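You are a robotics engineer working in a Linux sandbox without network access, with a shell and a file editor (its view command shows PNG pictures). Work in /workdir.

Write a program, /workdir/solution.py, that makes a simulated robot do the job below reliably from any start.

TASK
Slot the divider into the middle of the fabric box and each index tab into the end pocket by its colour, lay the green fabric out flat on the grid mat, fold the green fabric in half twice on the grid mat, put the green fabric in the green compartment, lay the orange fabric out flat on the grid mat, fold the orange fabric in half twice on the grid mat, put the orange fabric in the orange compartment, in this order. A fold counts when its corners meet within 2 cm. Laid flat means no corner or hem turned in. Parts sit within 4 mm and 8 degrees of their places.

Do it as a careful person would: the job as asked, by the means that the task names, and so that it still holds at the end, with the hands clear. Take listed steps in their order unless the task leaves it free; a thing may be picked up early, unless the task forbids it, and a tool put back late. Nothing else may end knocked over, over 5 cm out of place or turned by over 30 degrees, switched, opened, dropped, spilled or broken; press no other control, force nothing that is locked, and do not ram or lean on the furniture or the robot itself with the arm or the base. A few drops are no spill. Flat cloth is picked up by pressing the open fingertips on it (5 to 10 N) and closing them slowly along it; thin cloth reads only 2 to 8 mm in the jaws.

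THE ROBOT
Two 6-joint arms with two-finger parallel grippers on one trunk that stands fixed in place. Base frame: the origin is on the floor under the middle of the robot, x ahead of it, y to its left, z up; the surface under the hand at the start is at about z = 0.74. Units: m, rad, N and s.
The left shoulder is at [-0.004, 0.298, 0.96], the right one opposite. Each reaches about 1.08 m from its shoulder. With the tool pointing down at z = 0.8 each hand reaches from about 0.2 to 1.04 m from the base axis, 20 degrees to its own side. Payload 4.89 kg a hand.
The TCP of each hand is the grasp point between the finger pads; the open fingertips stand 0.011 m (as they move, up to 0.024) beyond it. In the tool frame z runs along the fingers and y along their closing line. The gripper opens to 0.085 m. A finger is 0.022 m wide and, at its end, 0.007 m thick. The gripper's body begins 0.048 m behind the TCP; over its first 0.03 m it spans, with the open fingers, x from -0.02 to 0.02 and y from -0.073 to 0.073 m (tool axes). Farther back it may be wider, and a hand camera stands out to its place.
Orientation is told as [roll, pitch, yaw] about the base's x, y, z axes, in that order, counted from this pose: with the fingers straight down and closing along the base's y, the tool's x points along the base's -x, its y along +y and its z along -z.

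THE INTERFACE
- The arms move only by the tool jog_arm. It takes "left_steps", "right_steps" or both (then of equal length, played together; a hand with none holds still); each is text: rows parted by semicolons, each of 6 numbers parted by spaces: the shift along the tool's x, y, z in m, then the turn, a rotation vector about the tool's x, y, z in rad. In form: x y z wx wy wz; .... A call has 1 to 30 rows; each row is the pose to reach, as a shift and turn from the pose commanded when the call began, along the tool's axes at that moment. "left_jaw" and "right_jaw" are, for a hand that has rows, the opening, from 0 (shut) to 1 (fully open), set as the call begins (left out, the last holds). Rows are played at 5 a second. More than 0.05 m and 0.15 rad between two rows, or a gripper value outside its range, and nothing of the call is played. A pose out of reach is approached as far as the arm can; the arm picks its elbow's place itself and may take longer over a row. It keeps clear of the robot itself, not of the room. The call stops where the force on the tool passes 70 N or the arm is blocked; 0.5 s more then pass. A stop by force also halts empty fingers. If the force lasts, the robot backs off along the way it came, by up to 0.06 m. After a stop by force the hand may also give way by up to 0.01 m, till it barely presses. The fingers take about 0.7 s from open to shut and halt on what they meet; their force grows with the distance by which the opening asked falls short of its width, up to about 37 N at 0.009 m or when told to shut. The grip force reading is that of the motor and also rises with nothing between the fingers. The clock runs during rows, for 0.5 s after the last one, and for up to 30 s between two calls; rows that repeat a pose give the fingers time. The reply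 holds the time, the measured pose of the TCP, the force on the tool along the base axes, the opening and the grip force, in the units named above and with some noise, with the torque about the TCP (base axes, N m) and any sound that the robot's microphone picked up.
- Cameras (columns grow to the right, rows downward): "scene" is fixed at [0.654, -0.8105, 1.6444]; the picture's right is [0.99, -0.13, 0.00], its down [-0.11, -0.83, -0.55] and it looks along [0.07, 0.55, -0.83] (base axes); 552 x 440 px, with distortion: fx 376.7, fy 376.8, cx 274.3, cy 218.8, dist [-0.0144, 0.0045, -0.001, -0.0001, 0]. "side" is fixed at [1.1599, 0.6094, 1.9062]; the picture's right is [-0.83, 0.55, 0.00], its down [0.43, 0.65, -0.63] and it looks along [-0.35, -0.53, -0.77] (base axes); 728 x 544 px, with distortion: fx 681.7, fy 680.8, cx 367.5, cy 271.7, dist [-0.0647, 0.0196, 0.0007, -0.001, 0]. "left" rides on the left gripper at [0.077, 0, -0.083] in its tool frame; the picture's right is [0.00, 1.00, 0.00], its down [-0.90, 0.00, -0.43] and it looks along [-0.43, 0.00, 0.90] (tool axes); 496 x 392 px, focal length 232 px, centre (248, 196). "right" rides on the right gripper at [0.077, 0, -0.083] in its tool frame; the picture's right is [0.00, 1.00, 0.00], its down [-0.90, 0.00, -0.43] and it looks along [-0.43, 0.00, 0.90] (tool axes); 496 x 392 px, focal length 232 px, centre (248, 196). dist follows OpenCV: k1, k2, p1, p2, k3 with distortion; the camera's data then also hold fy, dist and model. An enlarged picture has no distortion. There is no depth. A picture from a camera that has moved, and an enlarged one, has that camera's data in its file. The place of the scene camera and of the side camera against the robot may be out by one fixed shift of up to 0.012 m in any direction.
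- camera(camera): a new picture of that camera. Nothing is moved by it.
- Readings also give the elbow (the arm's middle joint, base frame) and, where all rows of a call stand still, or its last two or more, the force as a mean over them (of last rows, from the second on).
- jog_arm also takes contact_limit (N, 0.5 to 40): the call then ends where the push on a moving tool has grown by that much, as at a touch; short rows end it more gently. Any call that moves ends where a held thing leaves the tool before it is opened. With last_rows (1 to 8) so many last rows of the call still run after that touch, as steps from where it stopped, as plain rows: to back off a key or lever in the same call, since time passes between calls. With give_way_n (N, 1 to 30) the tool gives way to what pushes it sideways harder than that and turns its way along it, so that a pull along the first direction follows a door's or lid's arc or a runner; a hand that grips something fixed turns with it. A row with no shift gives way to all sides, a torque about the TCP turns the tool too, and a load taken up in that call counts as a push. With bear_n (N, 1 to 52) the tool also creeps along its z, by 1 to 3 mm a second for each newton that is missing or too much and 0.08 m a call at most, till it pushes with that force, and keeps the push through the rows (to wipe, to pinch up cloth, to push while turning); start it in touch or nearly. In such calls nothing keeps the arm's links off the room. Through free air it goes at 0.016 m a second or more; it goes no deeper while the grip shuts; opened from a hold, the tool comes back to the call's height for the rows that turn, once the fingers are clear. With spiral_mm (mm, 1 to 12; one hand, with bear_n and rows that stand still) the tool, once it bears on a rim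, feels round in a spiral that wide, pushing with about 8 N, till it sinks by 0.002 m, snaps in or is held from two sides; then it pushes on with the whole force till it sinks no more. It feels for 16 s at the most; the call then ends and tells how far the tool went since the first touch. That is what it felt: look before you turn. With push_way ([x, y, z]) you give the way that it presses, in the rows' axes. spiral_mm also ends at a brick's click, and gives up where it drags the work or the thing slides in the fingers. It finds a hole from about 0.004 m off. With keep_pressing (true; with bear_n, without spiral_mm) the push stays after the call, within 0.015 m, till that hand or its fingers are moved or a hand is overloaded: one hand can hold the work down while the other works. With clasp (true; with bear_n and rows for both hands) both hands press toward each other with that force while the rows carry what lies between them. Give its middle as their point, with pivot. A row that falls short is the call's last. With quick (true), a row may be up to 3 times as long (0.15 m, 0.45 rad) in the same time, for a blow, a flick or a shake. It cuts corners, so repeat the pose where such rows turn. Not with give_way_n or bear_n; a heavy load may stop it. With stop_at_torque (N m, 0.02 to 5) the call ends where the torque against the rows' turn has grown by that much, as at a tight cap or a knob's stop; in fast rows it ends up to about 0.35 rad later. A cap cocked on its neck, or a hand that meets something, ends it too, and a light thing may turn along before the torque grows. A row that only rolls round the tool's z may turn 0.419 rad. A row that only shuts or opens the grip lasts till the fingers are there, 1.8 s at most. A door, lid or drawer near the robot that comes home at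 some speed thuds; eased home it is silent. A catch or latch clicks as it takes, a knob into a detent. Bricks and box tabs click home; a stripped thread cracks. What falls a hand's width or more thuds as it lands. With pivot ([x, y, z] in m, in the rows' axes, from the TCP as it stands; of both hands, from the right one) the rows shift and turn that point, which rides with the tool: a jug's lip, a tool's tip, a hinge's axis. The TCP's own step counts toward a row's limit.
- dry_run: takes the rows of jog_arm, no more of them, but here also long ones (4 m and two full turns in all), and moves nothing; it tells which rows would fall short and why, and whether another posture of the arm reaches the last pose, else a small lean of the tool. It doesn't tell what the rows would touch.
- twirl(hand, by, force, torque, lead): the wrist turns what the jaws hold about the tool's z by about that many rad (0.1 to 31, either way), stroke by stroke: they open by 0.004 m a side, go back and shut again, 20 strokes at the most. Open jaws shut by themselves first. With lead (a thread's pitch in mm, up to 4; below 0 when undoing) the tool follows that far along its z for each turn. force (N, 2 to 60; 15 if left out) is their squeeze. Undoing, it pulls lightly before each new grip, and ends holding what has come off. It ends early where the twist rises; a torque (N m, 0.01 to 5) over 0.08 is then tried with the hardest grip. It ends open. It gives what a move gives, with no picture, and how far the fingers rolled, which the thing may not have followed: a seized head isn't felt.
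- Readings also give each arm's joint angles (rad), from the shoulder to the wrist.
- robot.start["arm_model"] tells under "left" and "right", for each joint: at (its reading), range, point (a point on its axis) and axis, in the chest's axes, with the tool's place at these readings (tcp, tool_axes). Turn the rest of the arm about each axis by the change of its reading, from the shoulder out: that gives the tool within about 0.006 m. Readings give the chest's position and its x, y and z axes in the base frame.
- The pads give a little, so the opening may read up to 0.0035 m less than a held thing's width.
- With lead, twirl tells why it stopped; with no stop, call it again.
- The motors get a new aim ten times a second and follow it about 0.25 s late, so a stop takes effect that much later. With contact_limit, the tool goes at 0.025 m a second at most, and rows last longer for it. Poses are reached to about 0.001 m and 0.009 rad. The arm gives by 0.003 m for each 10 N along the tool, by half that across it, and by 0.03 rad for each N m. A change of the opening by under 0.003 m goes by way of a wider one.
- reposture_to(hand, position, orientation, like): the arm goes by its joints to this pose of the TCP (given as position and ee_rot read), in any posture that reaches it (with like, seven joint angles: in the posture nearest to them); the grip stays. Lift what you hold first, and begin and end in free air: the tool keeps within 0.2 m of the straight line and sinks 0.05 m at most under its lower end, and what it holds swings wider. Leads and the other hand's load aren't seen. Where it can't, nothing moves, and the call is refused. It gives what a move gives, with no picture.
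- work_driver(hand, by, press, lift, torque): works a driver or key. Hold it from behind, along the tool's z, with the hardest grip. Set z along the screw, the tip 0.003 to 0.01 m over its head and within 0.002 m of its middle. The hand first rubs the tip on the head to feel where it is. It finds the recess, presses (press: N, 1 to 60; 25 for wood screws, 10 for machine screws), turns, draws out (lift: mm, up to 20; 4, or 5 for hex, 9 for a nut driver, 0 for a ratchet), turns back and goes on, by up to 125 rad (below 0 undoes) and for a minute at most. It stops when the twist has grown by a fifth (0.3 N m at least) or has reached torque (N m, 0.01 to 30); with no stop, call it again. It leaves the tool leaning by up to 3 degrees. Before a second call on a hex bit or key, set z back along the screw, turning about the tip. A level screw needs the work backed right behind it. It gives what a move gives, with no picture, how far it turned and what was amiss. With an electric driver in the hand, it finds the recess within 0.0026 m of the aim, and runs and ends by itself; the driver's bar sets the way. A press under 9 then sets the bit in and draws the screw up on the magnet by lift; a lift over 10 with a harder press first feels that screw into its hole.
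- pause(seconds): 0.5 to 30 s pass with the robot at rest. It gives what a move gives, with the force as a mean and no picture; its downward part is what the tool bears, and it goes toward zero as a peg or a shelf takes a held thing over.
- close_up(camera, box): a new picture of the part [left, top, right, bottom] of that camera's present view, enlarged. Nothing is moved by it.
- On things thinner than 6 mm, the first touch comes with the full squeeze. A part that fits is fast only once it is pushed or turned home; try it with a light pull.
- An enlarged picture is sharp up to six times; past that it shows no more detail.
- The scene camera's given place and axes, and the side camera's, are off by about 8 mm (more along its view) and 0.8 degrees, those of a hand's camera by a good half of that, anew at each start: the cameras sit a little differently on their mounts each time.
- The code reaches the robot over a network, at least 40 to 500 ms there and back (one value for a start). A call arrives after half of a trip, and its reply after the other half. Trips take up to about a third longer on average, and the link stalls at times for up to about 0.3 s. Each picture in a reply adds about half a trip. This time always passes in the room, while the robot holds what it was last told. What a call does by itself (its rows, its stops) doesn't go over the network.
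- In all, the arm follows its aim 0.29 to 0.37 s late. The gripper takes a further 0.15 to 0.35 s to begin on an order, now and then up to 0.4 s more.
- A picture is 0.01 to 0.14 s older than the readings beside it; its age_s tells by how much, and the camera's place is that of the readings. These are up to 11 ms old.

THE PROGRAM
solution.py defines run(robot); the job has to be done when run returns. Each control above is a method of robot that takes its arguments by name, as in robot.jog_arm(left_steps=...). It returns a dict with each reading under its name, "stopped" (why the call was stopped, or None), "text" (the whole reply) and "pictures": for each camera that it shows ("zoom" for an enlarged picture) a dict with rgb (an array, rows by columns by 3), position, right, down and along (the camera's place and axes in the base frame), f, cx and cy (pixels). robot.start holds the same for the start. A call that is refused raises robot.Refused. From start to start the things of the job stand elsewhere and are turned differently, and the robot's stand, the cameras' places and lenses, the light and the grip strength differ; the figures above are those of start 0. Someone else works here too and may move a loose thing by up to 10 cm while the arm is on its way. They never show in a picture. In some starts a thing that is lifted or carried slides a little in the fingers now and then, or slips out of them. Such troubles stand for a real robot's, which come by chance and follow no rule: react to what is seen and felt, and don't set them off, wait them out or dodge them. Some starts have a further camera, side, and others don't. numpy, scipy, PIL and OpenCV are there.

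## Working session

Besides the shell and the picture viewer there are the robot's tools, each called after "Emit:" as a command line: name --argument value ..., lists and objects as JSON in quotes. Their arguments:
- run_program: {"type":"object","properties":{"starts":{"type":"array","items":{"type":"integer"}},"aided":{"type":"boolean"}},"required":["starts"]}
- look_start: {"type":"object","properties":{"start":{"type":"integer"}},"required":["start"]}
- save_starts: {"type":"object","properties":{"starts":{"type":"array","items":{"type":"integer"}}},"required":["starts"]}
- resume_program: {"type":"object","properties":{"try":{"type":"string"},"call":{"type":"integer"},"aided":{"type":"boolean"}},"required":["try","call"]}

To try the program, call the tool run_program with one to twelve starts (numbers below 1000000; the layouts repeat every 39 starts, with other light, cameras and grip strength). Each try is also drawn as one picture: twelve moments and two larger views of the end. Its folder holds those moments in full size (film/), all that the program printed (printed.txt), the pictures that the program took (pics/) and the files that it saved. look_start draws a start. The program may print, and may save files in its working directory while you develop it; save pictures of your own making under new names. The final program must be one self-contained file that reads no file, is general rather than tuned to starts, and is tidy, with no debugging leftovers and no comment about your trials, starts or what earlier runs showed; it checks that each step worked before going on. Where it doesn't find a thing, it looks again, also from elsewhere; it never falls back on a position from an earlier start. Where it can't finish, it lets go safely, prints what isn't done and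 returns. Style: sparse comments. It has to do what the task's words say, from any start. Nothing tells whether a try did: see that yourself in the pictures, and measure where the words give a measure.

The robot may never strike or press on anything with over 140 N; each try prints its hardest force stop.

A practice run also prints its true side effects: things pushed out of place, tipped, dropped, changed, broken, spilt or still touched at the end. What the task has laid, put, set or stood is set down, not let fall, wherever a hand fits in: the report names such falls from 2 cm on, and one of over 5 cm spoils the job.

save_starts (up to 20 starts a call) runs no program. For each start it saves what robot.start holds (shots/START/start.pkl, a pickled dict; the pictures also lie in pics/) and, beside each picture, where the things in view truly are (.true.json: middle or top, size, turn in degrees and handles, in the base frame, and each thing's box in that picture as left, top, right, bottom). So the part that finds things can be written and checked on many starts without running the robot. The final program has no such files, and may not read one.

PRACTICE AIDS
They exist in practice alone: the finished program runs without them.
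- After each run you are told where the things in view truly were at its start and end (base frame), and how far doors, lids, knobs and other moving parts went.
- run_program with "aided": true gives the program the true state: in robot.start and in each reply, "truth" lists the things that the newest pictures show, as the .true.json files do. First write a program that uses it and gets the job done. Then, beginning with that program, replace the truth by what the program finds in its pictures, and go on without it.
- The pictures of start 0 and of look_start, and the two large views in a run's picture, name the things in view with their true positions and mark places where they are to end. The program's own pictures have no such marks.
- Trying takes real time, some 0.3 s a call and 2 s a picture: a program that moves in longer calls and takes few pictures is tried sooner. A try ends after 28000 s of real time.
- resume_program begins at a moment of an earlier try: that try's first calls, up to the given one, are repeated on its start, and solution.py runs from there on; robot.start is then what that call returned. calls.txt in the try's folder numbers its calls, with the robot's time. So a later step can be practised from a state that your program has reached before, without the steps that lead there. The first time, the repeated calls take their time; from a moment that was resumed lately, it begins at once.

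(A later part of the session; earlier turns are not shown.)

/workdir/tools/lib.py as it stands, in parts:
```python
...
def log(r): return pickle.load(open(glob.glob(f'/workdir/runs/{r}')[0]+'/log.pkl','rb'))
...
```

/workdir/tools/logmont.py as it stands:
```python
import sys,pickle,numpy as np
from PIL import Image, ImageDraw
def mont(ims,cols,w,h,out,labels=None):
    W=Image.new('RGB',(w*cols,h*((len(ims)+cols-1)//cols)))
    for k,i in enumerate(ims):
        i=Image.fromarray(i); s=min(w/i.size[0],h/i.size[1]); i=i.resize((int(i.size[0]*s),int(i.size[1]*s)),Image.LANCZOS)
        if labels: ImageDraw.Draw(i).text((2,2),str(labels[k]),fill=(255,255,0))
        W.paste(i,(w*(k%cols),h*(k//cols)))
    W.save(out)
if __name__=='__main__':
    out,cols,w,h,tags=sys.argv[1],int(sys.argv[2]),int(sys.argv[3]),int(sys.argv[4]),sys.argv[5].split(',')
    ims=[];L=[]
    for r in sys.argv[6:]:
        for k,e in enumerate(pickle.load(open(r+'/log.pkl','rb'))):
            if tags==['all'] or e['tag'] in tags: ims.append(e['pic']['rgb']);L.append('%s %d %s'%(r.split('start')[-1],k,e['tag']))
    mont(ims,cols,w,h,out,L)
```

```bash
cd /workdir && cat src/00_core.py src/10_vision.py
```

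```text
"""Fits the divider and index tabs into the fabric box, then spreads, folds and stows both fabrics."""
import collections
import copy
import itertools

import cv2
import numpy as np
from scipy import ndimage
from scipy.optimize import least_squares
from scipy.spatial.transform import Rotation

HANDS = ('left', 'right')
UP = np.array([0.0, 0.0, 1.0])
TOOL_DOWN = np.diag([-1.0, 1.0, -1.0])
FULL_OPEN = 0.085


class Trouble(Exception):
    """A step that did not work."""


# ---------------------------------------------------------------- geometry

def unit(v):
    v = np.asarray(v, float)
    return v / max(np.linalg.norm(v), 1e-12)


def norm(v):
    return float(np.linalg.norm(v))


def turn(v):
    return cv2.Rodrigues(np.array(v, float))[0]


def rotvec(R):
    return Rotation.from_matrix(R).as_rotvec()


def heading(angle):
    return np.array([np.cos(angle), np.sin(angle), 0.0])


def bearing(v):
    return float(np.arctan2(v[1], v[0]))


def wrap(angle, period=2 * np.pi):
    return (angle + period / 2) % period - period / 2


def at_height(p, z):
    return np.array([p[0], p[1], z])


def level(v):
    return unit(at_height(v, 0.0))


def tool_frame(fingers, closing):
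    z = unit(fingers)
    y = unit(np.asarray(closing, float) - z * np.dot(closing, z))
    return np.column_stack([np.cross(y, z), y, z])


def leaning(closing, lean=0.0):
    """Fingers down and closing along a level line, leant about it away from the camera's side."""
    return tool_frame(-UP, closing) @ turn([0.0, -lean, 0.0])


def flipped(R):
    return R @ np.diag([-1.0, -1.0, 1.0])


def eased(n):
    s = np.arange(1, n + 1) / n
    return s * s * (3 - 2 * s)


class Arm:
    """Kinematics of one arm, from the model in the start's readings."""
    JOINTS = [0, 1, 3, 4, 5, 6]
    LINKS = [0.075, 0.075, 0.065, 0.058, 0.05]
    HAND = np.array([[0, 0, 0.008, 0.016], [0, -0.028, -0.028, 0.018], [0, 0.028, -0.028, 0.018], [0, -0.048, -0.06, 0.023],
                     [0, 0.048, -0.06, 0.023], [0, 0, -0.085, 0.043], [0.077, 0, -0.088, 0.028], [-0.042, 0, -0.075, 0.024]])

    def __init__(self, model, chest, axes):
        axes = np.array(axes, float)
        self.at = np.array(model['at'])[self.JOINTS]
        self.limits = np.array(model['range'])[self.JOINTS]
        self.points = np.array(model['point'])[self.JOINTS] @ axes + chest
        self.axes = np.array([unit(a) for a in np.array(model['axis'])[self.JOINTS] @ axes])
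        self.tcp = np.array(model['tcp']) @ axes + chest
        self.R = (np.array(model['tool_axes']) @ axes).T
        self.base = self.points[0]
        self.hand_length = np.dot(self.tcp - self.points[4], self.R[:, 2])
        self.wrist = self.tcp - self.hand_length * self.R[:, 2]
        self.normal = self.axes[1]
        self.in_plane = UP + 1j * np.cross(self.normal, UP)
        self.senses = np.sign(np.r_[self.axes[0] @ UP, self.axes[1:4] @ self.normal, 1, 1])
        self.wrist_side = np.sign(np.cross(self.R[:, 2], self.normal) @ self.axes[4])
        self.sixth_by_fifth = np.cross(self.axes[4], self.axes[5])

    def forward(self, q):
        R, t, points, axes = np.eye(3), np.zeros(3), [], []
        for point, axis, change in zip(self.points, self.axes, q - self.at):
            points.append(R @ point + t)
            axes.append(R @ axis)
            Q = cv2.Rodrigues(axes[-1] * change)[0]
            R, t = Q @ R, Q @ (t - points[-1]) + points[-1]
        return R @ self.tcp + t, R @ self.R, np.array(points), np.array(axes)

    def solve(self, p, R, spare=0.1, any_roll=False):
        """Joint angles for a pose in the arm's first posture, or None if a joint would be near its end."""
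        wrist = p - self.hand_length * R[:, 2] - self.base
        offset = (self.wrist - self.base) @ self.normal / np.hypot(*wrist[:2])
        swing = bearing(wrist) + np.arccos(np.clip(offset, -1, 1)) - bearing(self.normal)
        back = turn(-swing * UP)
        pitch = np.angle(-1j * self.wrist_side * (back @ R[:, 2] @ self.in_plane) / (self.axes[4] @ self.in_plane))
        shoulder, upper, fore = np.diff(self.points[:4], axis=0) @ self.in_plane
        target = back @ wrist @ self.in_plane - shoulder + (self.points[3] - self.wrist) @ self.in_plane * np.exp(1j * pitch)
        cosine = (abs(target) ** 2 - abs(upper) ** 2 - abs(fore) ** 2) / abs(2 * upper * fore)
        if abs(cosine) > 1:
            return None
        elbow = np.copysign(np.arccos(cosine), np.angle(fore / upper)) - np.angle(fore / upper)
        lift = np.angle(target / (upper + fore * np.exp(1j * elbow)))
        rest = turn(-pitch * self.normal) @ back @ R @ self.R.T
        fifth, sixth = rest @ self.axes[5], self.axes[4] @ rest
        changes = [swing, lift, elbow, pitch - lift - elbow, np.arctan2(fifth @ self.sixth_by_fifth, fifth @ self.axes[5]),
                   np.arctan2(sixth @ self.sixth_by_fifth, sixth @ self.axes[4])]
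        middle = self.limits.mean(1)
        q = middle + wrap(self.at + self.senses * changes - middle)
        room = self.limits[:, 1] - middle - np.abs(q - middle)
        return q if room[:5 if any_roll else 6].min() > spare and room[2] > 2 * spare else None

    def outward(self, p):
        return level(p - self.base)

    def balls(self, p, R):
        """The forearm, wrist and hand at a pose as rows of centre and radius; None if out of reach."""
        q = self.solve(p, R)
        if q is None:
            return None
        joints = np.column_stack([np.vstack([self.forward(q)[2][2:5], p - np.outer([self.hand_length, 0.13], R[:, 2])]), self.LINKS])
        links = [np.linspace(a, b, 2 + int(norm(b - a) / 0.04)) for a, b in zip(joints, joints[1:])]
        return np.vstack(links + [np.column_stack([p + self.HAND[:, :3] @ R.T, self.HAND[:, 3]])])


# ---------------------------------------------------------------- motion

class Body:
    """The robot's readings and moves, in the base frame."""

    def __init__(self, robot):
        self.robot = robot
        self.now = start = robot.start
        self.jaws = {hand: FULL_OPEN for hand in HANDS}
        self.arms = {h: Arm(start['arm_model'][h], start['chest position'], start['chest axes']) for h in HANDS}

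    def pose(self, hand):
        R = Rotation.from_euler('xyz', self.now[hand + '_ee_rot']).as_matrix() @ TOOL_DOWN
        return np.array(self.now[hand + '_position']), R

    def joints(self, hand):
        return np.array(self.now[hand + '_joint angles'])[Arm.JOINTS]

    def width(self, hand):
        return self.now[hand + '_gripper_width']

    def force(self, hand):
        return np.array(self.now[hand + '_wrist_force'])

    def wait(self, seconds):
        self.now = self.robot.pause(seconds=seconds)

    def play(self, paths, jaws=None, **options):
        """Plays a list of poses for each hand; returns why it was stopped, if it was."""
        first, length = 0, max(len(path) for path in paths.values())
        paths = {hand: path + path[-1:] * (length - len(path)) for hand, path in paths.items()}
        while first < length:
            for hand, path in paths.items():
                p0, R0 = self.pose(hand)
                rows = [np.r_[R0.T @ (p - p0), rotvec(R0.T @ R)] for p, R in path[first:first + 30]]
                options[hand + '_steps'] = ';'.join(' '.join('%.5f' % v for v in row) for row in rows)
                if jaws and hand in jaws:
                    self.jaws[hand] = jaws[hand]
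                    options[hand + '_jaw'] = float(np.clip(jaws[hand] / FULL_OPEN, 0, 1))
            self.now = self.robot.jog_arm(**options)
            stopped = self.now['stopped']
            if stopped and 'left the tool' in stopped and all(self.jaws[hand] for hand in paths):
                first += max(1, int(np.argmin([sum(norm(path[i][0] - self.pose(hand)[0]) for hand, path in paths.items())
                                               for i in range(first, min(first + 30, length))])))
            elif stopped:
                return stopped
            else:
                first += 30
        return None

    def leg(self, hand, start, goal):
        """A straight line between poses, as a function of 0..1; a large turn goes the wrist's way."""
        (p0, R0), (p, R), arm = start, goal, self.arms[hand]
        w = rotvec(R0.T @ R)
        first, last = (arm.solve(p0, R0, spare=-0.1), arm.solve(p, R)) if norm(w) > 0.5 else (None, None)
        if first is None or last is None:
            return lambda s: (p0 + s * (p - p0), R0 @ turn(s * w))
        return lambda s: (p0 + s * (p - p0), arm.forward(first + s * (last - first))[1])

    def sweep(self, routes, speed=0.22, jaws=None, ease=False, **options):
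        """Takes each hand through its list of poses, in step with the other."""
        legs, lengths = [], []
        here = {hand: self.pose(hand) for hand in routes}
        for i in range(max(len(route) for route in routes.values())):
            goals = {hand: route[min(i, len(route) - 1)] for hand, route in routes.items()}
            legs.append({hand: self.leg(hand, here[hand], goals[hand]) for hand in routes})
            here, rows = goals, 0.01
            for leg in legs[-1].values():
                poses = [leg(s) for s in np.linspace(0, 1, 7)]
                for (p, R), (q, Q) in zip(poses, poses[1:]):
                    rows = max(rows, 6 * norm(q - p) / (0.2 * speed), 6 * norm(rotvec(R.T @ Q)) / 0.135)
            lengths.append(rows if ease else np.ceil(rows))
        ends = np.r_[0, np.cumsum(lengths)]
        times = ends[-1] * eased(int(np.ceil(1.5 * ends[-1]))) if ease else np.arange(1, ends[-1] + 1)
        index = np.clip(np.searchsorted(ends, times) - 1, 0, len(legs) - 1)
        paths = {hand: [legs[i][hand]((t - ends[i]) / lengths[i]) for i, t in zip(index, times)] for hand in routes}
        return self.play(paths, jaws, **options)

    def move(self, hand, p, R=None, speed=0.22, jaw=None, **options):
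        goal = np.asarray(p, float), self.pose(hand)[1] if R is None else R
        return self.sweep({hand: [goal]}, speed, None if jaw is None else {hand: jaw}, **options)

    def travel(self, goals, jaws=None):
        """Takes the hands through free air, by the way that best keeps the arms apart."""
        here = {hand: self.pose(hand) for hand in HANDS}
        there = {**here, **goals}
        apart = lambda poses: {h: (p + 0.04 * UP - 0.09 * self.arms[h].outward(p), R) if h in goals else (p, R)
                               for h, (p, R) in poses.items()}
        enough, best = min(0.04, self.room(here) - 0.003, self.room(there) - 0.003), (-np.inf, None)
        for way in ([there], [apart(here), there], [apart(there), there], [apart(here), apart(there), there]):
            legs = [{hand: self.leg(hand, a[hand], b[hand]) for hand in HANDS} for a, b in zip([here] + way, way)]
            room = min(self.room({hand: leg[hand](s) for hand in HANDS}) for leg in legs for s in (0.2, 0.4, 0.6, 0.8))
            best = max(best, (room, way), key=lambda option: option[0])
            if room >= enough:
                break
        stopped = self.sweep({hand: [poses[hand] for poses in best[1]] for hand in goals}, jaws=jaws)
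        if stopped or not all(self.is_at(hand, *goal) for hand, goal in goals.items()):
            raise Trouble(stopped or 'an arm fell short')

    def is_at(self, hand, p, R):
        q, Q = self.pose(hand)
        return norm(q - p) < 0.012 and norm(rotvec(R.T @ Q)) < 0.06

    def stay(self, hands, rows=3, jaw=None, **options):
        jaws = None if jaw is None else {h: jaw for h in hands}
        return self.play({h: [self.pose(h)] * rows for h in hands}, jaws, **options)

    def nearest_flip(self, hand, p, R):
        """Of the two equal grips, the one in reach that needs the least turning of the wrist."""
        options = [(Q, self.arms[hand].solve(p, Q)) for Q in (R, flipped(R))]
        options = [(abs(q[5] - self.joints(hand)[5]) + abs(q[5]), i, Q) for i, (Q, q) in enumerate(options) if q is not None]
        return min(options)[2] if options else None

    def room(self, poses):
        """The gap between the arms with both hands at these poses; negative if one is out of reach."""
        left, right = (self.arms[hand].balls(*poses[hand]) for hand in HANDS)
        if left is None or right is None:
            return -1.0
        return float((np.linalg.norm(left[:, None, :3] - right[:, :3], axis=2) - left[:, 3:] - right[:, 3]).min())


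# ---------------------------------------------------------------- pictures

class View:
    """A picture with its camera's place; R's columns are the picture's right, down and along."""

    def __init__(self, picture, white=None):
        self.rgb = picture['rgb']
        self.p = np.array(picture['position'], float)
        self.R = Rotation.from_matrix(np.column_stack([picture[k] for k in ('right', 'down', 'along')])).as_matrix()
        self.f = np.array([picture['f'], picture.get('fy') or picture['f']], float)
        self.centre = np.array([picture['cx'], picture['cy']], float) - 0.5
        self.dist = np.zeros(5) if picture.get('dist') is None else np.array(picture['dist'], float)
        self.size = np.array(self.rgb.shape[1::-1])
        self.white = np.ones(3) if white is None else white

    def project(self, points):
        d = (np.asarray(points, float) - self.p) @ self.R
        xy = d[..., :2] / np.maximum(d[..., 2:], 1e-3)
        if self.dist.any():
            r2 = np.minimum((xy ** 2).sum(-1, keepdims=True), 1.5)
            xy = xy * (1 + self.dist[0] * r2 + self.dist[1] * r2 ** 2)
        return xy * self.f + self.centre

    def rays(self, pixels):
        xy = (np.asarray(pixels, float) - self.centre) / self.f
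        r2 = (xy ** 2).sum(-1, keepdims=True)
        xy = xy / (1 + self.dist[0] * r2 + self.dist[1] * r2 ** 2)
        d = np.concatenate([xy, np.ones_like(r2)], -1) @ self.R.T
        return d / np.linalg.norm(d, axis=-1, keepdims=True)

    def on_plane(self, pixels, z):
        d = self.rays(pixels)
        return self.p + d * (z - self.p[2]) / np.minimum(d[..., 2:], -1e-3)

    def inside(self, pixels, margin=0):
        return ((pixels >= margin) & (pixels <= self.size - 1 - margin)).all(-1)

    def scale(self, point):
        """Pixels per metre at a point."""
        return self.f[0] / max((point - self.p) @ self.R[:, 2], 0.02)

    def tones(self, blur=0.8):
        """Log ratios red/green and blue/green after white balance, and the brightness."""
        rgb = cv2.GaussianBlur(self.rgb.astype(np.float32), (0, 0), blur) / self.white.astype(np.float32)
        log = np.log(rgb + 4)
        return log[..., 0] - log[..., 1], log[..., 2] - log[..., 1], rgb.mean(-1)


def sample(image, pixels, order=1):
    return ndimage.map_coordinates(image, [pixels[..., 1], pixels[..., 0]], order=order, mode='nearest')


def disc(radius):
    return cv2.getStructuringElement(cv2.MORPH_ELLIPSE, (2 * max(int(round(radius)), 1) + 1,) * 2)


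def morph(mask, operation, radius):
    return cv2.morphologyEx(mask.astype(np.uint8), operation, disc(radius)) > 0


def blobs(mask, least=1):
    """The connected patches of a mask, largest first."""
    n, labels, stats, _ = cv2.connectedComponentsWithStats(mask.astype(np.uint8))
    order = 1 + np.argsort(-stats[1:, cv2.CC_STAT_AREA])
    return [labels == i for i in order[:12] if stats[i, cv2.CC_STAT_AREA] >= least]


def outline(mask):
    contours = cv2.findContours(mask.astype(np.uint8), cv2.RETR_EXTERNAL, cv2.CHAIN_APPROX_NONE)[0]
    return max(contours, key=len)[:, 0].astype(float)


class Chart:
    """A level map of part of the table, with its first axis along the columns."""

    def __init__(self, centre, half, step, angle=0.0):
        self.step, self.axes = step, np.array([heading(angle), heading(angle + np.pi / 2)])
        self.origin = centre - np.asarray(half) @ self.axes
        columns, rows = (int(2 * h / step) + 1 for h in half)
        self.points = self.place(np.stack(np.meshgrid(np.arange(columns), np.arange(rows)), -1))

    def place(self, cells):
        return self.origin + np.asarray(cells, float) * self.step @ self.axes

    def cell(self, points):
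        return (points - self.origin) @ self.axes.T / self.step

    def draw(self, view, image):
        """The image as it lies on the map; zero where the view does not reach."""
        pixels = view.project(self.points).astype(np.float32)
        return cv2.remap(image.astype(np.float32), pixels, None, cv2.INTER_LINEAR)


def relief(views, chart, heights):
    """The height over each cell of a chart at which the views agree best, and how much they still differ there."""
    size = chart.points.shape[1::-1]
    cells = np.float32([[0, 0], [size[0], 0], size, [0, size[1]]])
    inks, costs = [], []
    for view in views:
        mm = view.scale(chart.points.mean((0, 1))) / 1000
        ink = np.log(view.rgb[..., ::2].astype(np.float32) + 8)
        ink = cv2.GaussianBlur(ink, (0, 0), 0.7 * mm) - cv2.GaussianBlur(ink, (0, 0), 3 * mm)
        inks.append(ink / np.sqrt(cv2.GaussianBlur((ink ** 2).sum(-1), (0, 0), 4 * mm) + 0.0004)[..., None])
    for z in heights:
        maps = [cv2.getPerspectiveTransform(cells, np.float32(view.project(chart.place(cells) + z * UP))) for view in views]
        laid = [cv2.warpPerspective(ink, M, size, flags=cv2.INTER_LINEAR | cv2.WARP_INVERSE_MAP) for ink, M in zip(inks, maps)]
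        spread = sum((a - b) ** 2 for a, b in itertools.combinations(laid, 2)) / len(laid) ** 2
        costs.append(cv2.GaussianBlur(spread[..., 0] + spread[..., 1], (0, 0), 0.0035 / chart.step))
    costs = np.array(costs)
    best = np.clip((costs + np.float32(np.abs(heights))[:, None, None]).argmin(0), 1, len(heights) - 2)
    below, cost, above = (np.take_along_axis(costs, best[None] + k, 0)[0] for k in (-1, 0, 1))
    shift = np.clip(0.5 * (below - above) / np.maximum(below - 2 * cost + above, 1e-6), -1, 1)
    return heights[best] + shift * (heights[1] - heights[0]), cost


def find_edges(view, image, points, tangents, reach, signs=None):
    """Searches across projected edges for the steepest step; gives pixels, normals and steepness."""
    pixels = view.project(points)
    along = view.project(points + 1e-4 * tangents) - pixels
    along /= np.maximum(np.linalg.norm(along, axis=1, keepdims=True), 1e-9)
    normals = along[:, ::-1] * [1, -1]
    if signs is not None:
        normals *= np.sign(((view.project(points + 1e-4 * signs) - pixels) * normals).sum(1, keepdims=True) + 1e-12)
    offsets = np.arange(-np.ceil(reach) - 2, np.ceil(reach) + 2.1, 0.5)
    lines = pixels[:, None] + offsets[:, None] * normals[:, None]
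    layers = image.reshape(image.shape[:2] + (-1,)).transpose(2, 0, 1)
    profile = np.array([sum(sample(layer, lines + k * along[:, None]) for k in (-2, 0, 2)) / 3 for layer in layers])
    slope = ndimage.gaussian_filter1d(profile, 2.0, axis=2, order=1, mode='nearest') * 2
    slope = np.linalg.norm(slope, axis=0) if signs is None else slope[0]
    best = 3 + (slope * (1 - 0.3 * (offsets / offsets[-1]) ** 2))[:, 3:-3].argmax(1)
    before, peak, after = (slope[np.arange(len(best)), best + k] for k in (-1, 0, 1))
    shift = np.clip(0.5 * (before - after) / np.minimum(before - 2 * peak + after, -1e-9), -1, 1)
    found = pixels + (offsets[best] + 0.5 * shift)[:, None] * normals
    usable = view.inside(lines[:, 0], 2) & view.inside(lines[:, -1], 2) & (np.abs(shift) < 1)
    return found, normals, np.where(usable, peak, 0.0)


def rectangle(half_u, half_v, spacing):
    """Points round a rectangle, with the directions along and out of its sides."""
    points, tangents, normals = [], [], []
    for out, reach, span in (([1, 0, 0], half_u, half_v), ([0, 1, 0], half_v, half_u)):
        for out in (np.array(out, float), -np.array(out, float)):
            along = np.cross(UP, out)
            for s in np.arange(-span + spacing, span - spacing / 2, spacing):
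                points.append(out * reach + along * s)
                tangents.append(along)
                normals.append(out)
    return np.array(points), np.array(tangents), np.array(normals)


class Frame:
    """Where a thing is and how it is turned."""

    def __init__(self, p, R):
        self.p, self.R = np.array(p, float), np.array(R, float)

    @classmethod
    def flat(cls, p, angle):
        return cls(p, turn(angle * UP))

    def place(self, local):
        return self.p + np.asarray(local, float) @ self.R.T

    def local(self, points):
        return (np.asarray(points, float) - self.p) @ self.R

    def nudged(self, change):
        """Shifted and turned along its own axes."""
        return Frame(self.place(change[:3]), self.R @ turn(change[3:]))

    def holding(self, inner):
        return Frame(self.place(inner.p), self.R @ inner.R)

    def relative(self, other):
        return Frame(self.local(other.p), self.R.T @ other.R)

    def inverse(self):
        return Frame(-self.p @ self.R, self.R.T)


# ---------------------------------------------------------------- cameras and the mat

MAT = np.array([0.32, 0.35])
TABLE_GUESS = 0.74


def mat_blue(view):
    red, blue, bright = view.tones()
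    return (blue - red > 0.25) & (blue > 0.08) & (bright > 35)


def spot_mat(views):
    """The grid mat's rough place, from the view that shows most of it."""
    chart = Chart(np.array([0.8, 0.0, TABLE_GUESS]), (0.55, 1.0), 0.004)
    best = (0.6, None)
    for view in views:
        for blob in blobs(morph(chart.draw(view, mat_blue(view)) > 0.5, cv2.MORPH_OPEN, 2), 2000):
            corners = chart.place(cv2.boxPoints(cv2.minAreaRect(outline(blob).astype(np.float32))))
            sides = sorted([corners[1] - corners[0], corners[2] - corners[1]], key=norm)
            misfit = np.abs([norm(s) for s in sides] / MAT - 1).max()
            score = min(blob.sum() * chart.step ** 2 / MAT.prod(), 1) - 5 * misfit
            if score > best[0]:
                best = (score, Frame.flat(corners.mean(0), wrap(bearing(sides[0]), np.pi)))
    return best[1]


def table_white(view, mat):
    """A camera's colour cast, from the bare table just outside the mat."""
    pixels = view.project(mat.place(rectangle(*(MAT / 2 + 0.015), 0.005)[0]))
    pixels = pixels[view.inside(pixels, 2)].astype(int)
    rgb = cv2.blur(view.rgb, (3, 3))[pixels[:, 1], pixels[:, 0]] + 1.0
    tone = np.log(rgb / rgb[:, 1:2])
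    pale = (np.abs(tone - [0.07, 0, -0.03]).max(1) < 0.25) & (rgb[:, 1] > 60) & (rgb.max(1) < 252)
    return np.exp(np.median(tone[pale], axis=0)) if pale.sum() > 10 else None


def calibrate(shots, mat):
    """Fits the mat's place and each hand camera's seat to the mat's edges in several views."""
    points, tangents, normals = rectangle(*(MAT / 2), 0.008)
    hands = sorted({hand for hand, _ in shots})
    given = [Frame(view.p, view.R) for _, view in shots]
    spread = np.r_[[0.05, 0.05, 0.002], 0.2, np.tile([0.006] * 3 + [0.012] * 3, len(hands))]

    def seat(x):
        seats = {hand: x[4 + 6 * i:10 + 6 * i] for i, hand in enumerate(hands)}
        for (hand, view), frame in zip(shots, given):
            moved = frame.nudged(seats[hand])
            view.p, view.R = moved.p, moved.R
        return mat.nudged(np.r_[x[:3], 0, 0, x[3]]), seats

    def misses(x):
        placed = seat(x)[0].place(points)
        return [((view.project(placed[keep]) - found) * across).sum(1) for (_, view), (keep, found, across) in zip(shots, edges)]

    x = np.zeros(len(spread))
    tones = [(view.tones(), np.sqrt(view.rgb[..., 0].astype(np.float32))) for _, view in shots]
    for reach in (24, 12, 6, 3, 2):
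        now, edges = seat(x)[0], []
        for (_, view), ((red, blue, bright), image) in zip(shots, tones):
            found, across, steep = find_edges(view, image, now.place(points), tangents @ now.R.T, reach, normals @ now.R.T)
            inner, outer = found - 6 * across, found + 5 * across
            keep = (steep > 0.1) & (sample(blue - red, inner) > 0.2) & (np.abs(sample(blue - red, outer)) < 0.15)
            edges.append((keep, found[keep], across[keep]))
        x = least_squares(lambda x: np.r_[np.concatenate(misses(x)), 0.7 * x / spread], x, x_scale=spread,
                          loss='soft_l1', f_scale=reach / 5, max_nfev=12).x
    fits = {hand: np.concatenate([m for m, (h, _) in zip(misses(x), shots) if h == hand]) for hand in hands}
    if any(len(m) < 150 or np.median(np.abs(m)) > 0.8 for m in fits.values()):
        raise Trouble('the hand cameras do not agree on the mat')
    return seat(x)


class Eyes:
    """Takes pictures and corrects them for colour cast and for the hand cameras' seats."""

    def __init__(self, body):
        self.body = body
        self.first = {name: View(picture) for name, picture in body.now['pictures'].items()}
        self.fixed = [name for name in self.first if name not in HANDS]
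        self.white = {}
        self.seats = {hand: np.zeros(6) for hand in HANDS}
        self.mounts = {hand: Frame(*body.pose(hand)).relative(self.first[hand]) for hand in HANDS}

    def expected(self, camera, pose=None):
        """The view as the camera would give it, for aiming."""
        view = View.__new__(View)
        view.__dict__.update(self.first[camera].__dict__)
        if camera in HANDS:
            frame = Frame(*(pose or self.body.pose(camera))).holding(self.mounts[camera]).nudged(self.seats[camera])
            view.p, view.R = frame.p, frame.R
        return view

    def look(self, camera, points=None, margin=0.02):
        """A new picture, enlarged to what lies round the given points."""
        view = self.expected(camera)
        box = None
        if points is not None:
            pixels, pad = view.project(points), margin * view.scale(np.mean(points, axis=0))
            low, high = pixels.min(0) - pad, pixels.max(0) + pad
            size = np.minimum(np.maximum(high - low, view.size / 6), view.size)
            corner = np.clip((low + high - size) / 2, 0, view.size - size)
            box = [int(v) for v in np.r_[corner, corner + size]] if (size < 0.9 * view.size).all() else None
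        robot = self.body.robot
        reply = robot.camera(camera=camera) if box is None else robot.close_up(camera=camera, box=box)
        view = View(next(iter(reply['pictures'].values())), self.white.get(camera))
        if camera in HANDS:
            view.tool = Frame(view.p, view.R).holding(self.mounts[camera].inverse())
            frame = Frame(view.p, view.R).nudged(self.seats[camera])
            view.p, view.R = frame.p, frame.R
        return view

    def aimed(self, hand, target, direction, distance, closing):
        """The tool's pose at which its camera sees a target from a distance, clear of the fingers."""
        R = tool_frame(direction, closing) @ turn([0.0, 0.2, 0.0])
        return target - unit(direction) * distance - R @ self.mounts[hand].p, R
```

```bash
cd /workdir && python3 tools/seq2.py 016 310 view/a.png p 0 1 2 5 6 && python3 tools/seq2.py 016 310 view/b.png p 8 9 10 11 3
```

```text
(no output)
```

View /workdir/view/a.png

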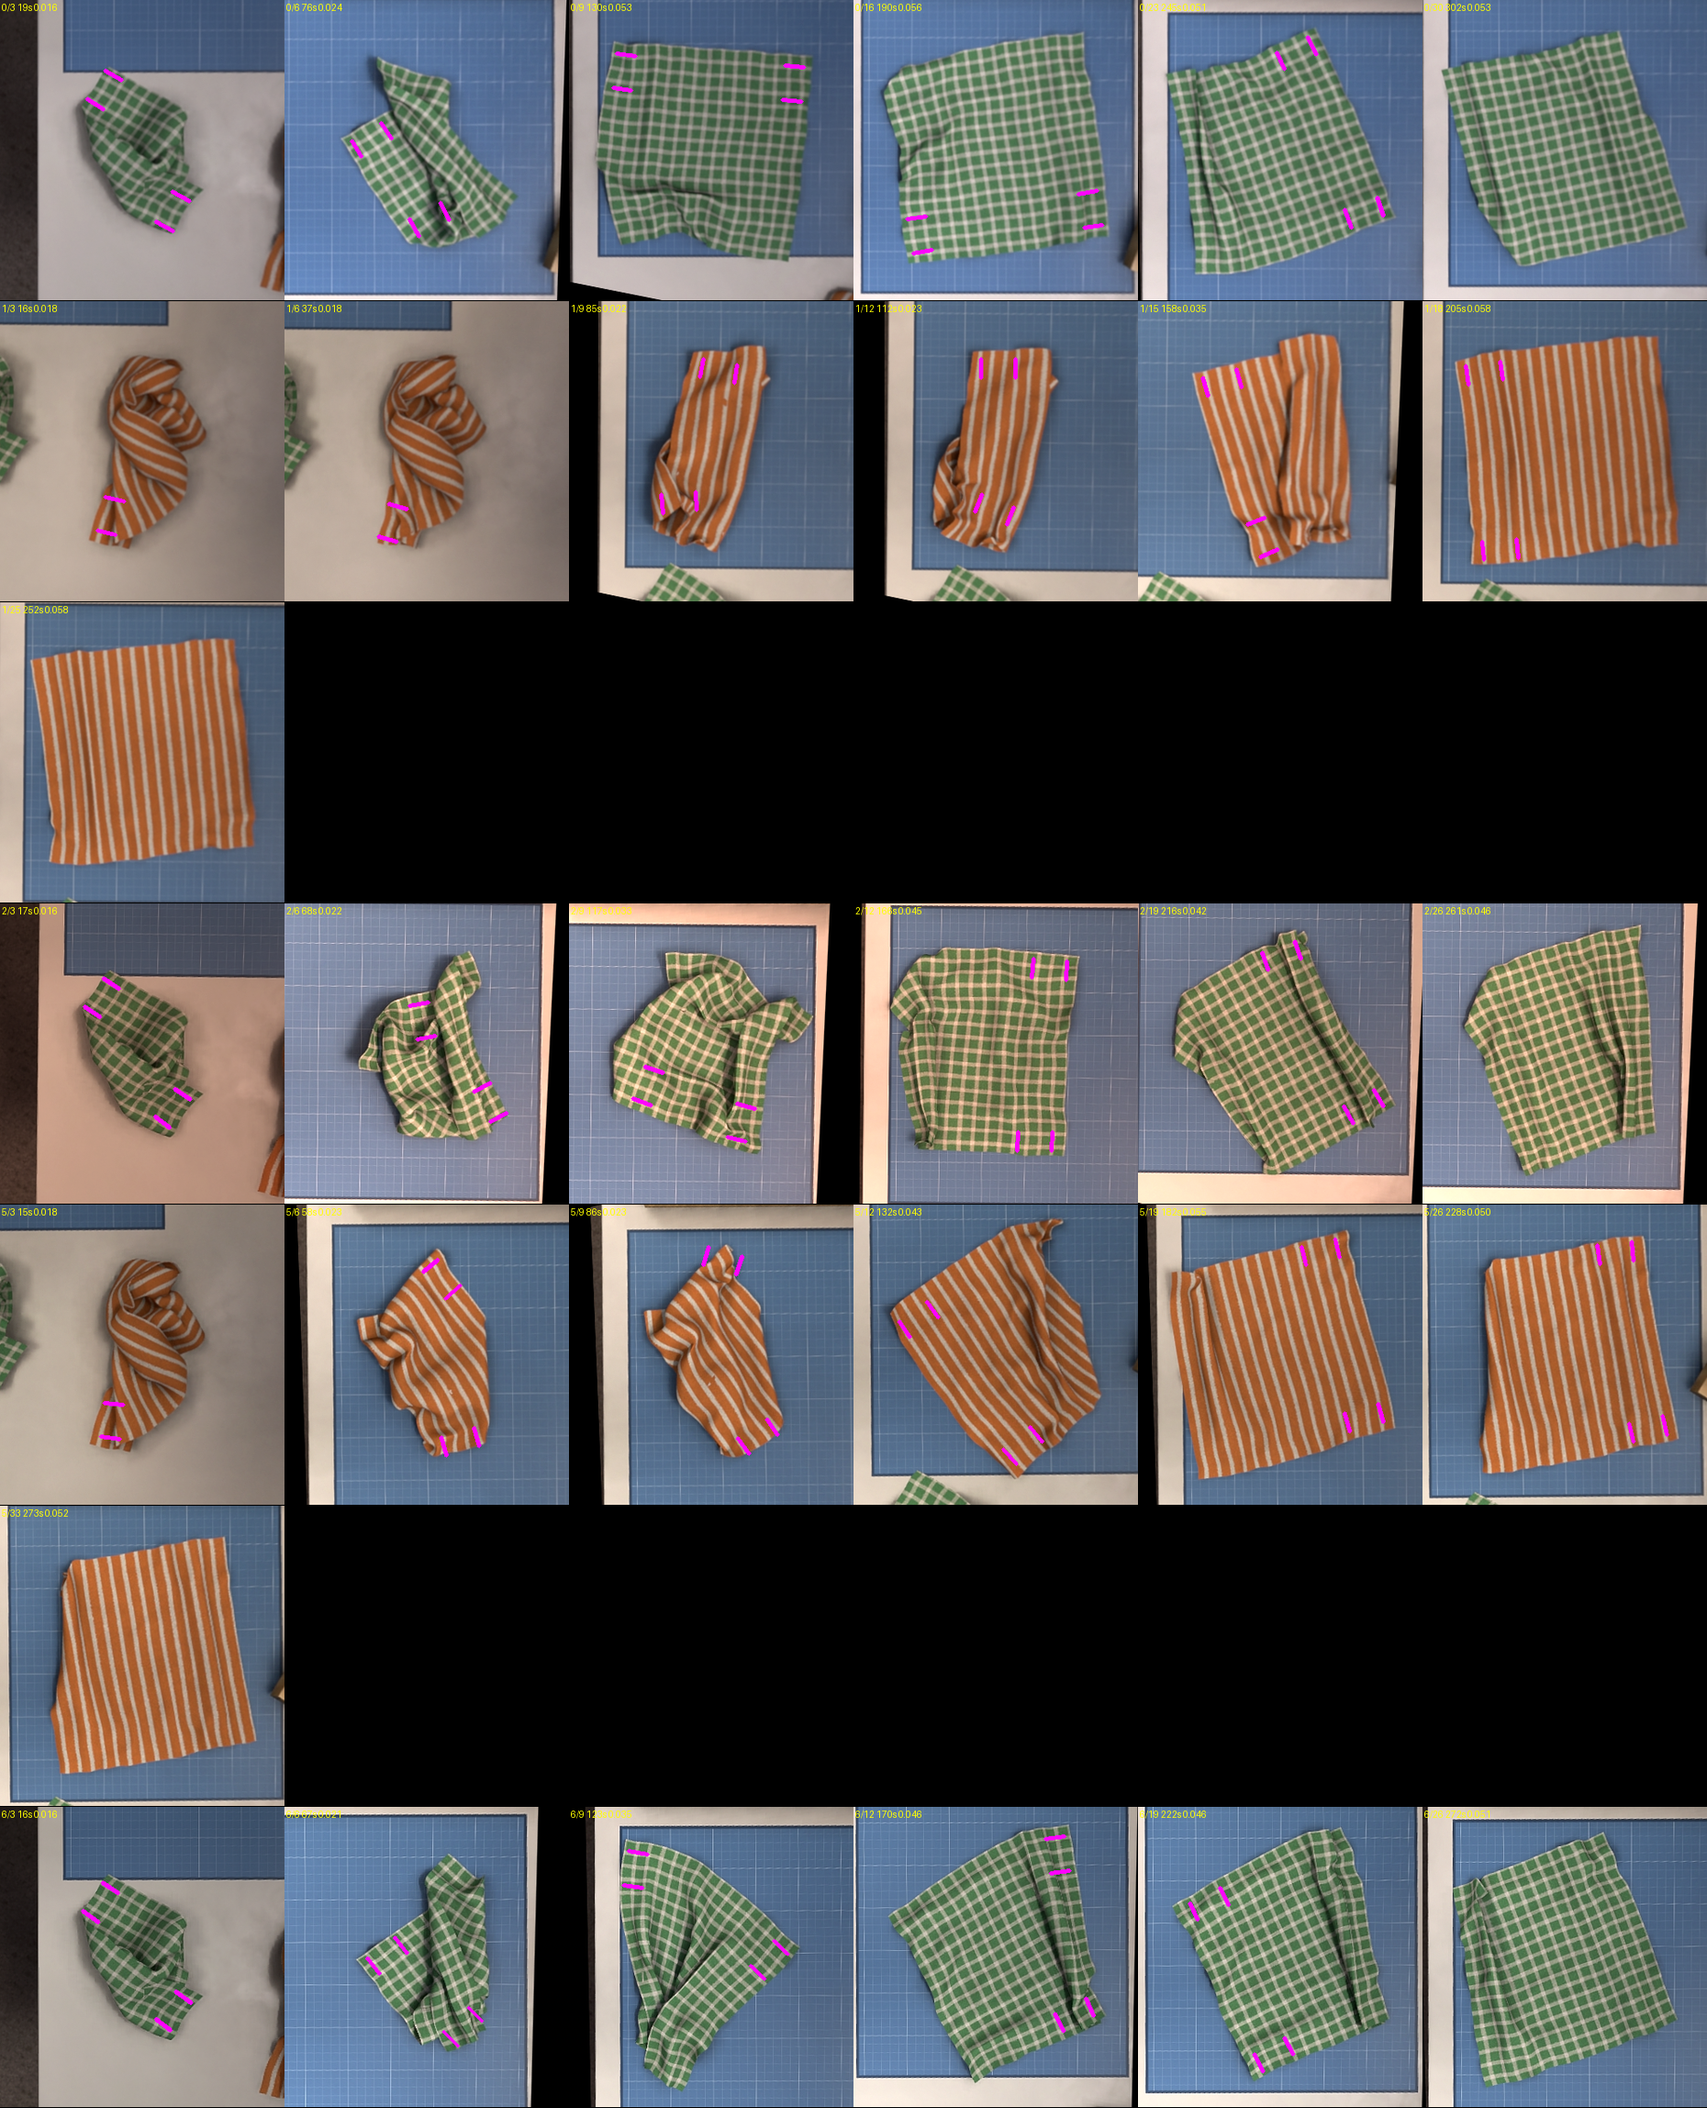

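View /workdir/view/b.png

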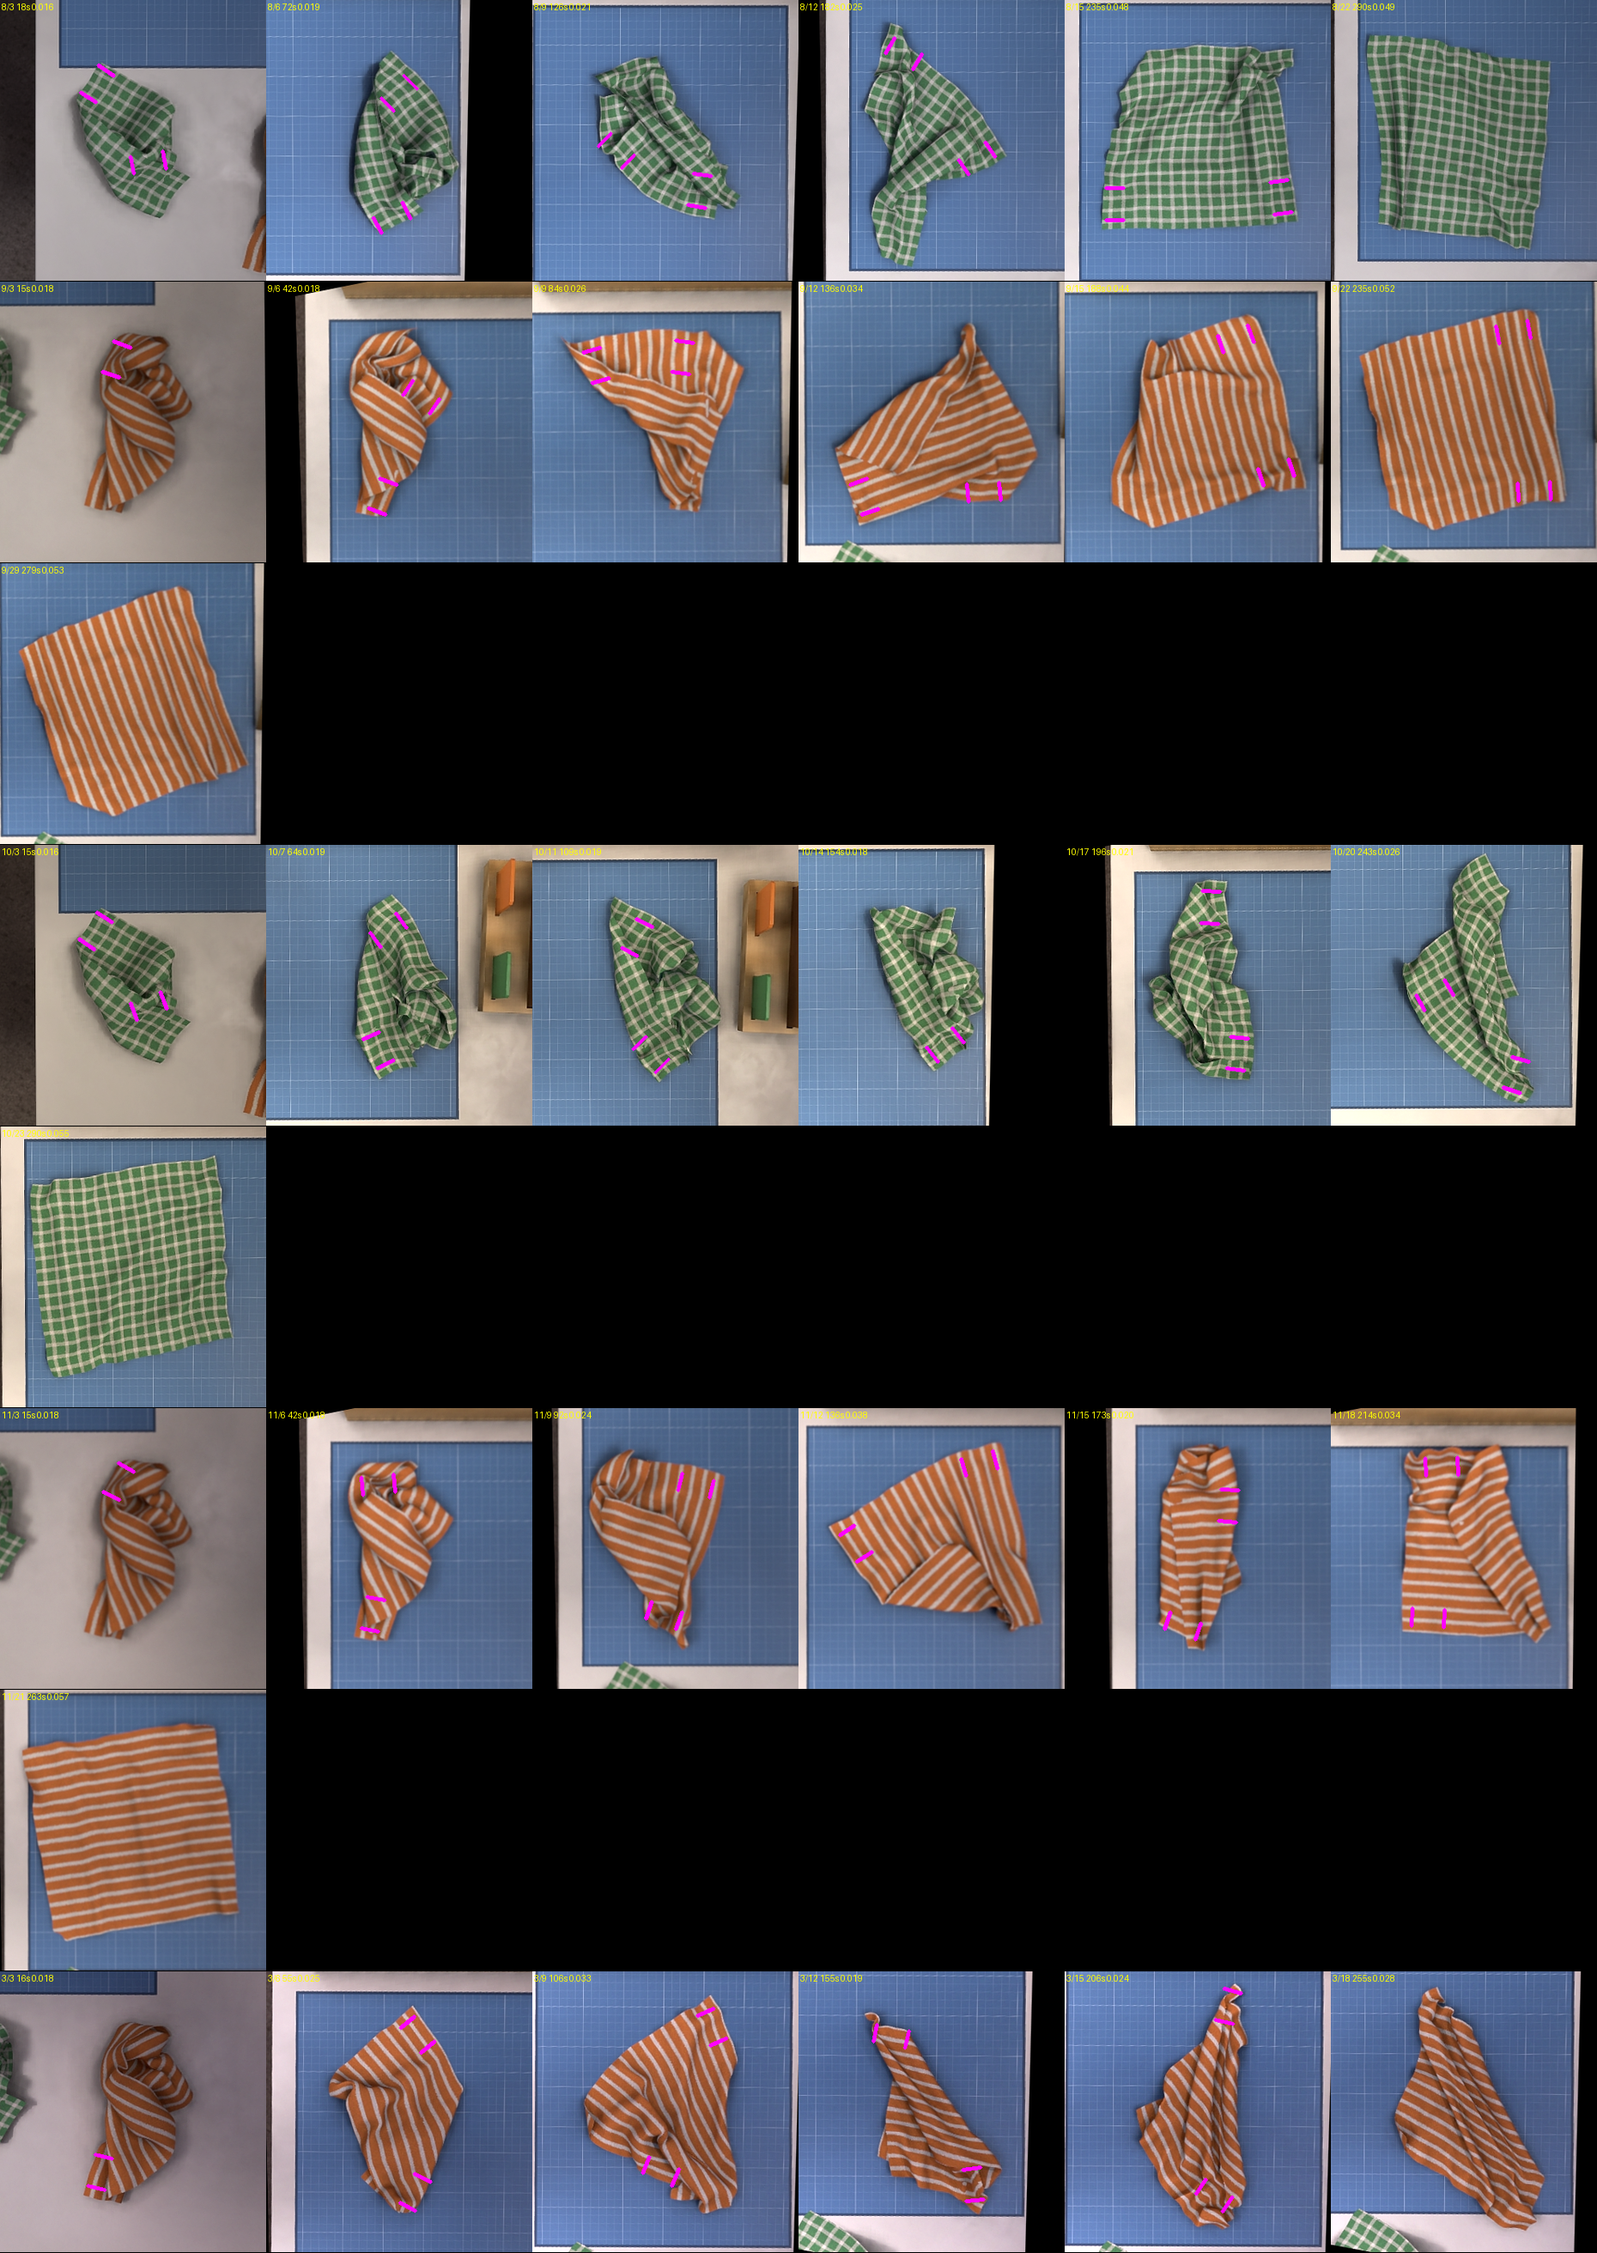

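```bash
cd /workdir && cat > tools/t10.py <<'E'
from lib import *
ims=[];L=[]
for s,n in (('2',0),('2',1),('6',0),('6',1),('5',1),('1',0),('0',1),('0',2)):
    lg=log(f'016_start{s}')
    idx=[k for k,e in enumerate(lg) if e['tag']=='rim']
    k=idx[2*n]
    for e in lg[k:k+4]:
        ims.append(e['pic']['rgb']); L.append('%s/%d %s %s'%(s,k,e['tag'],e['cam']))
mont(ims,4,440,280,'view/a.png',L)
E
cd /workdir && python3 tools/t10.py
```

```text
(no output)
```

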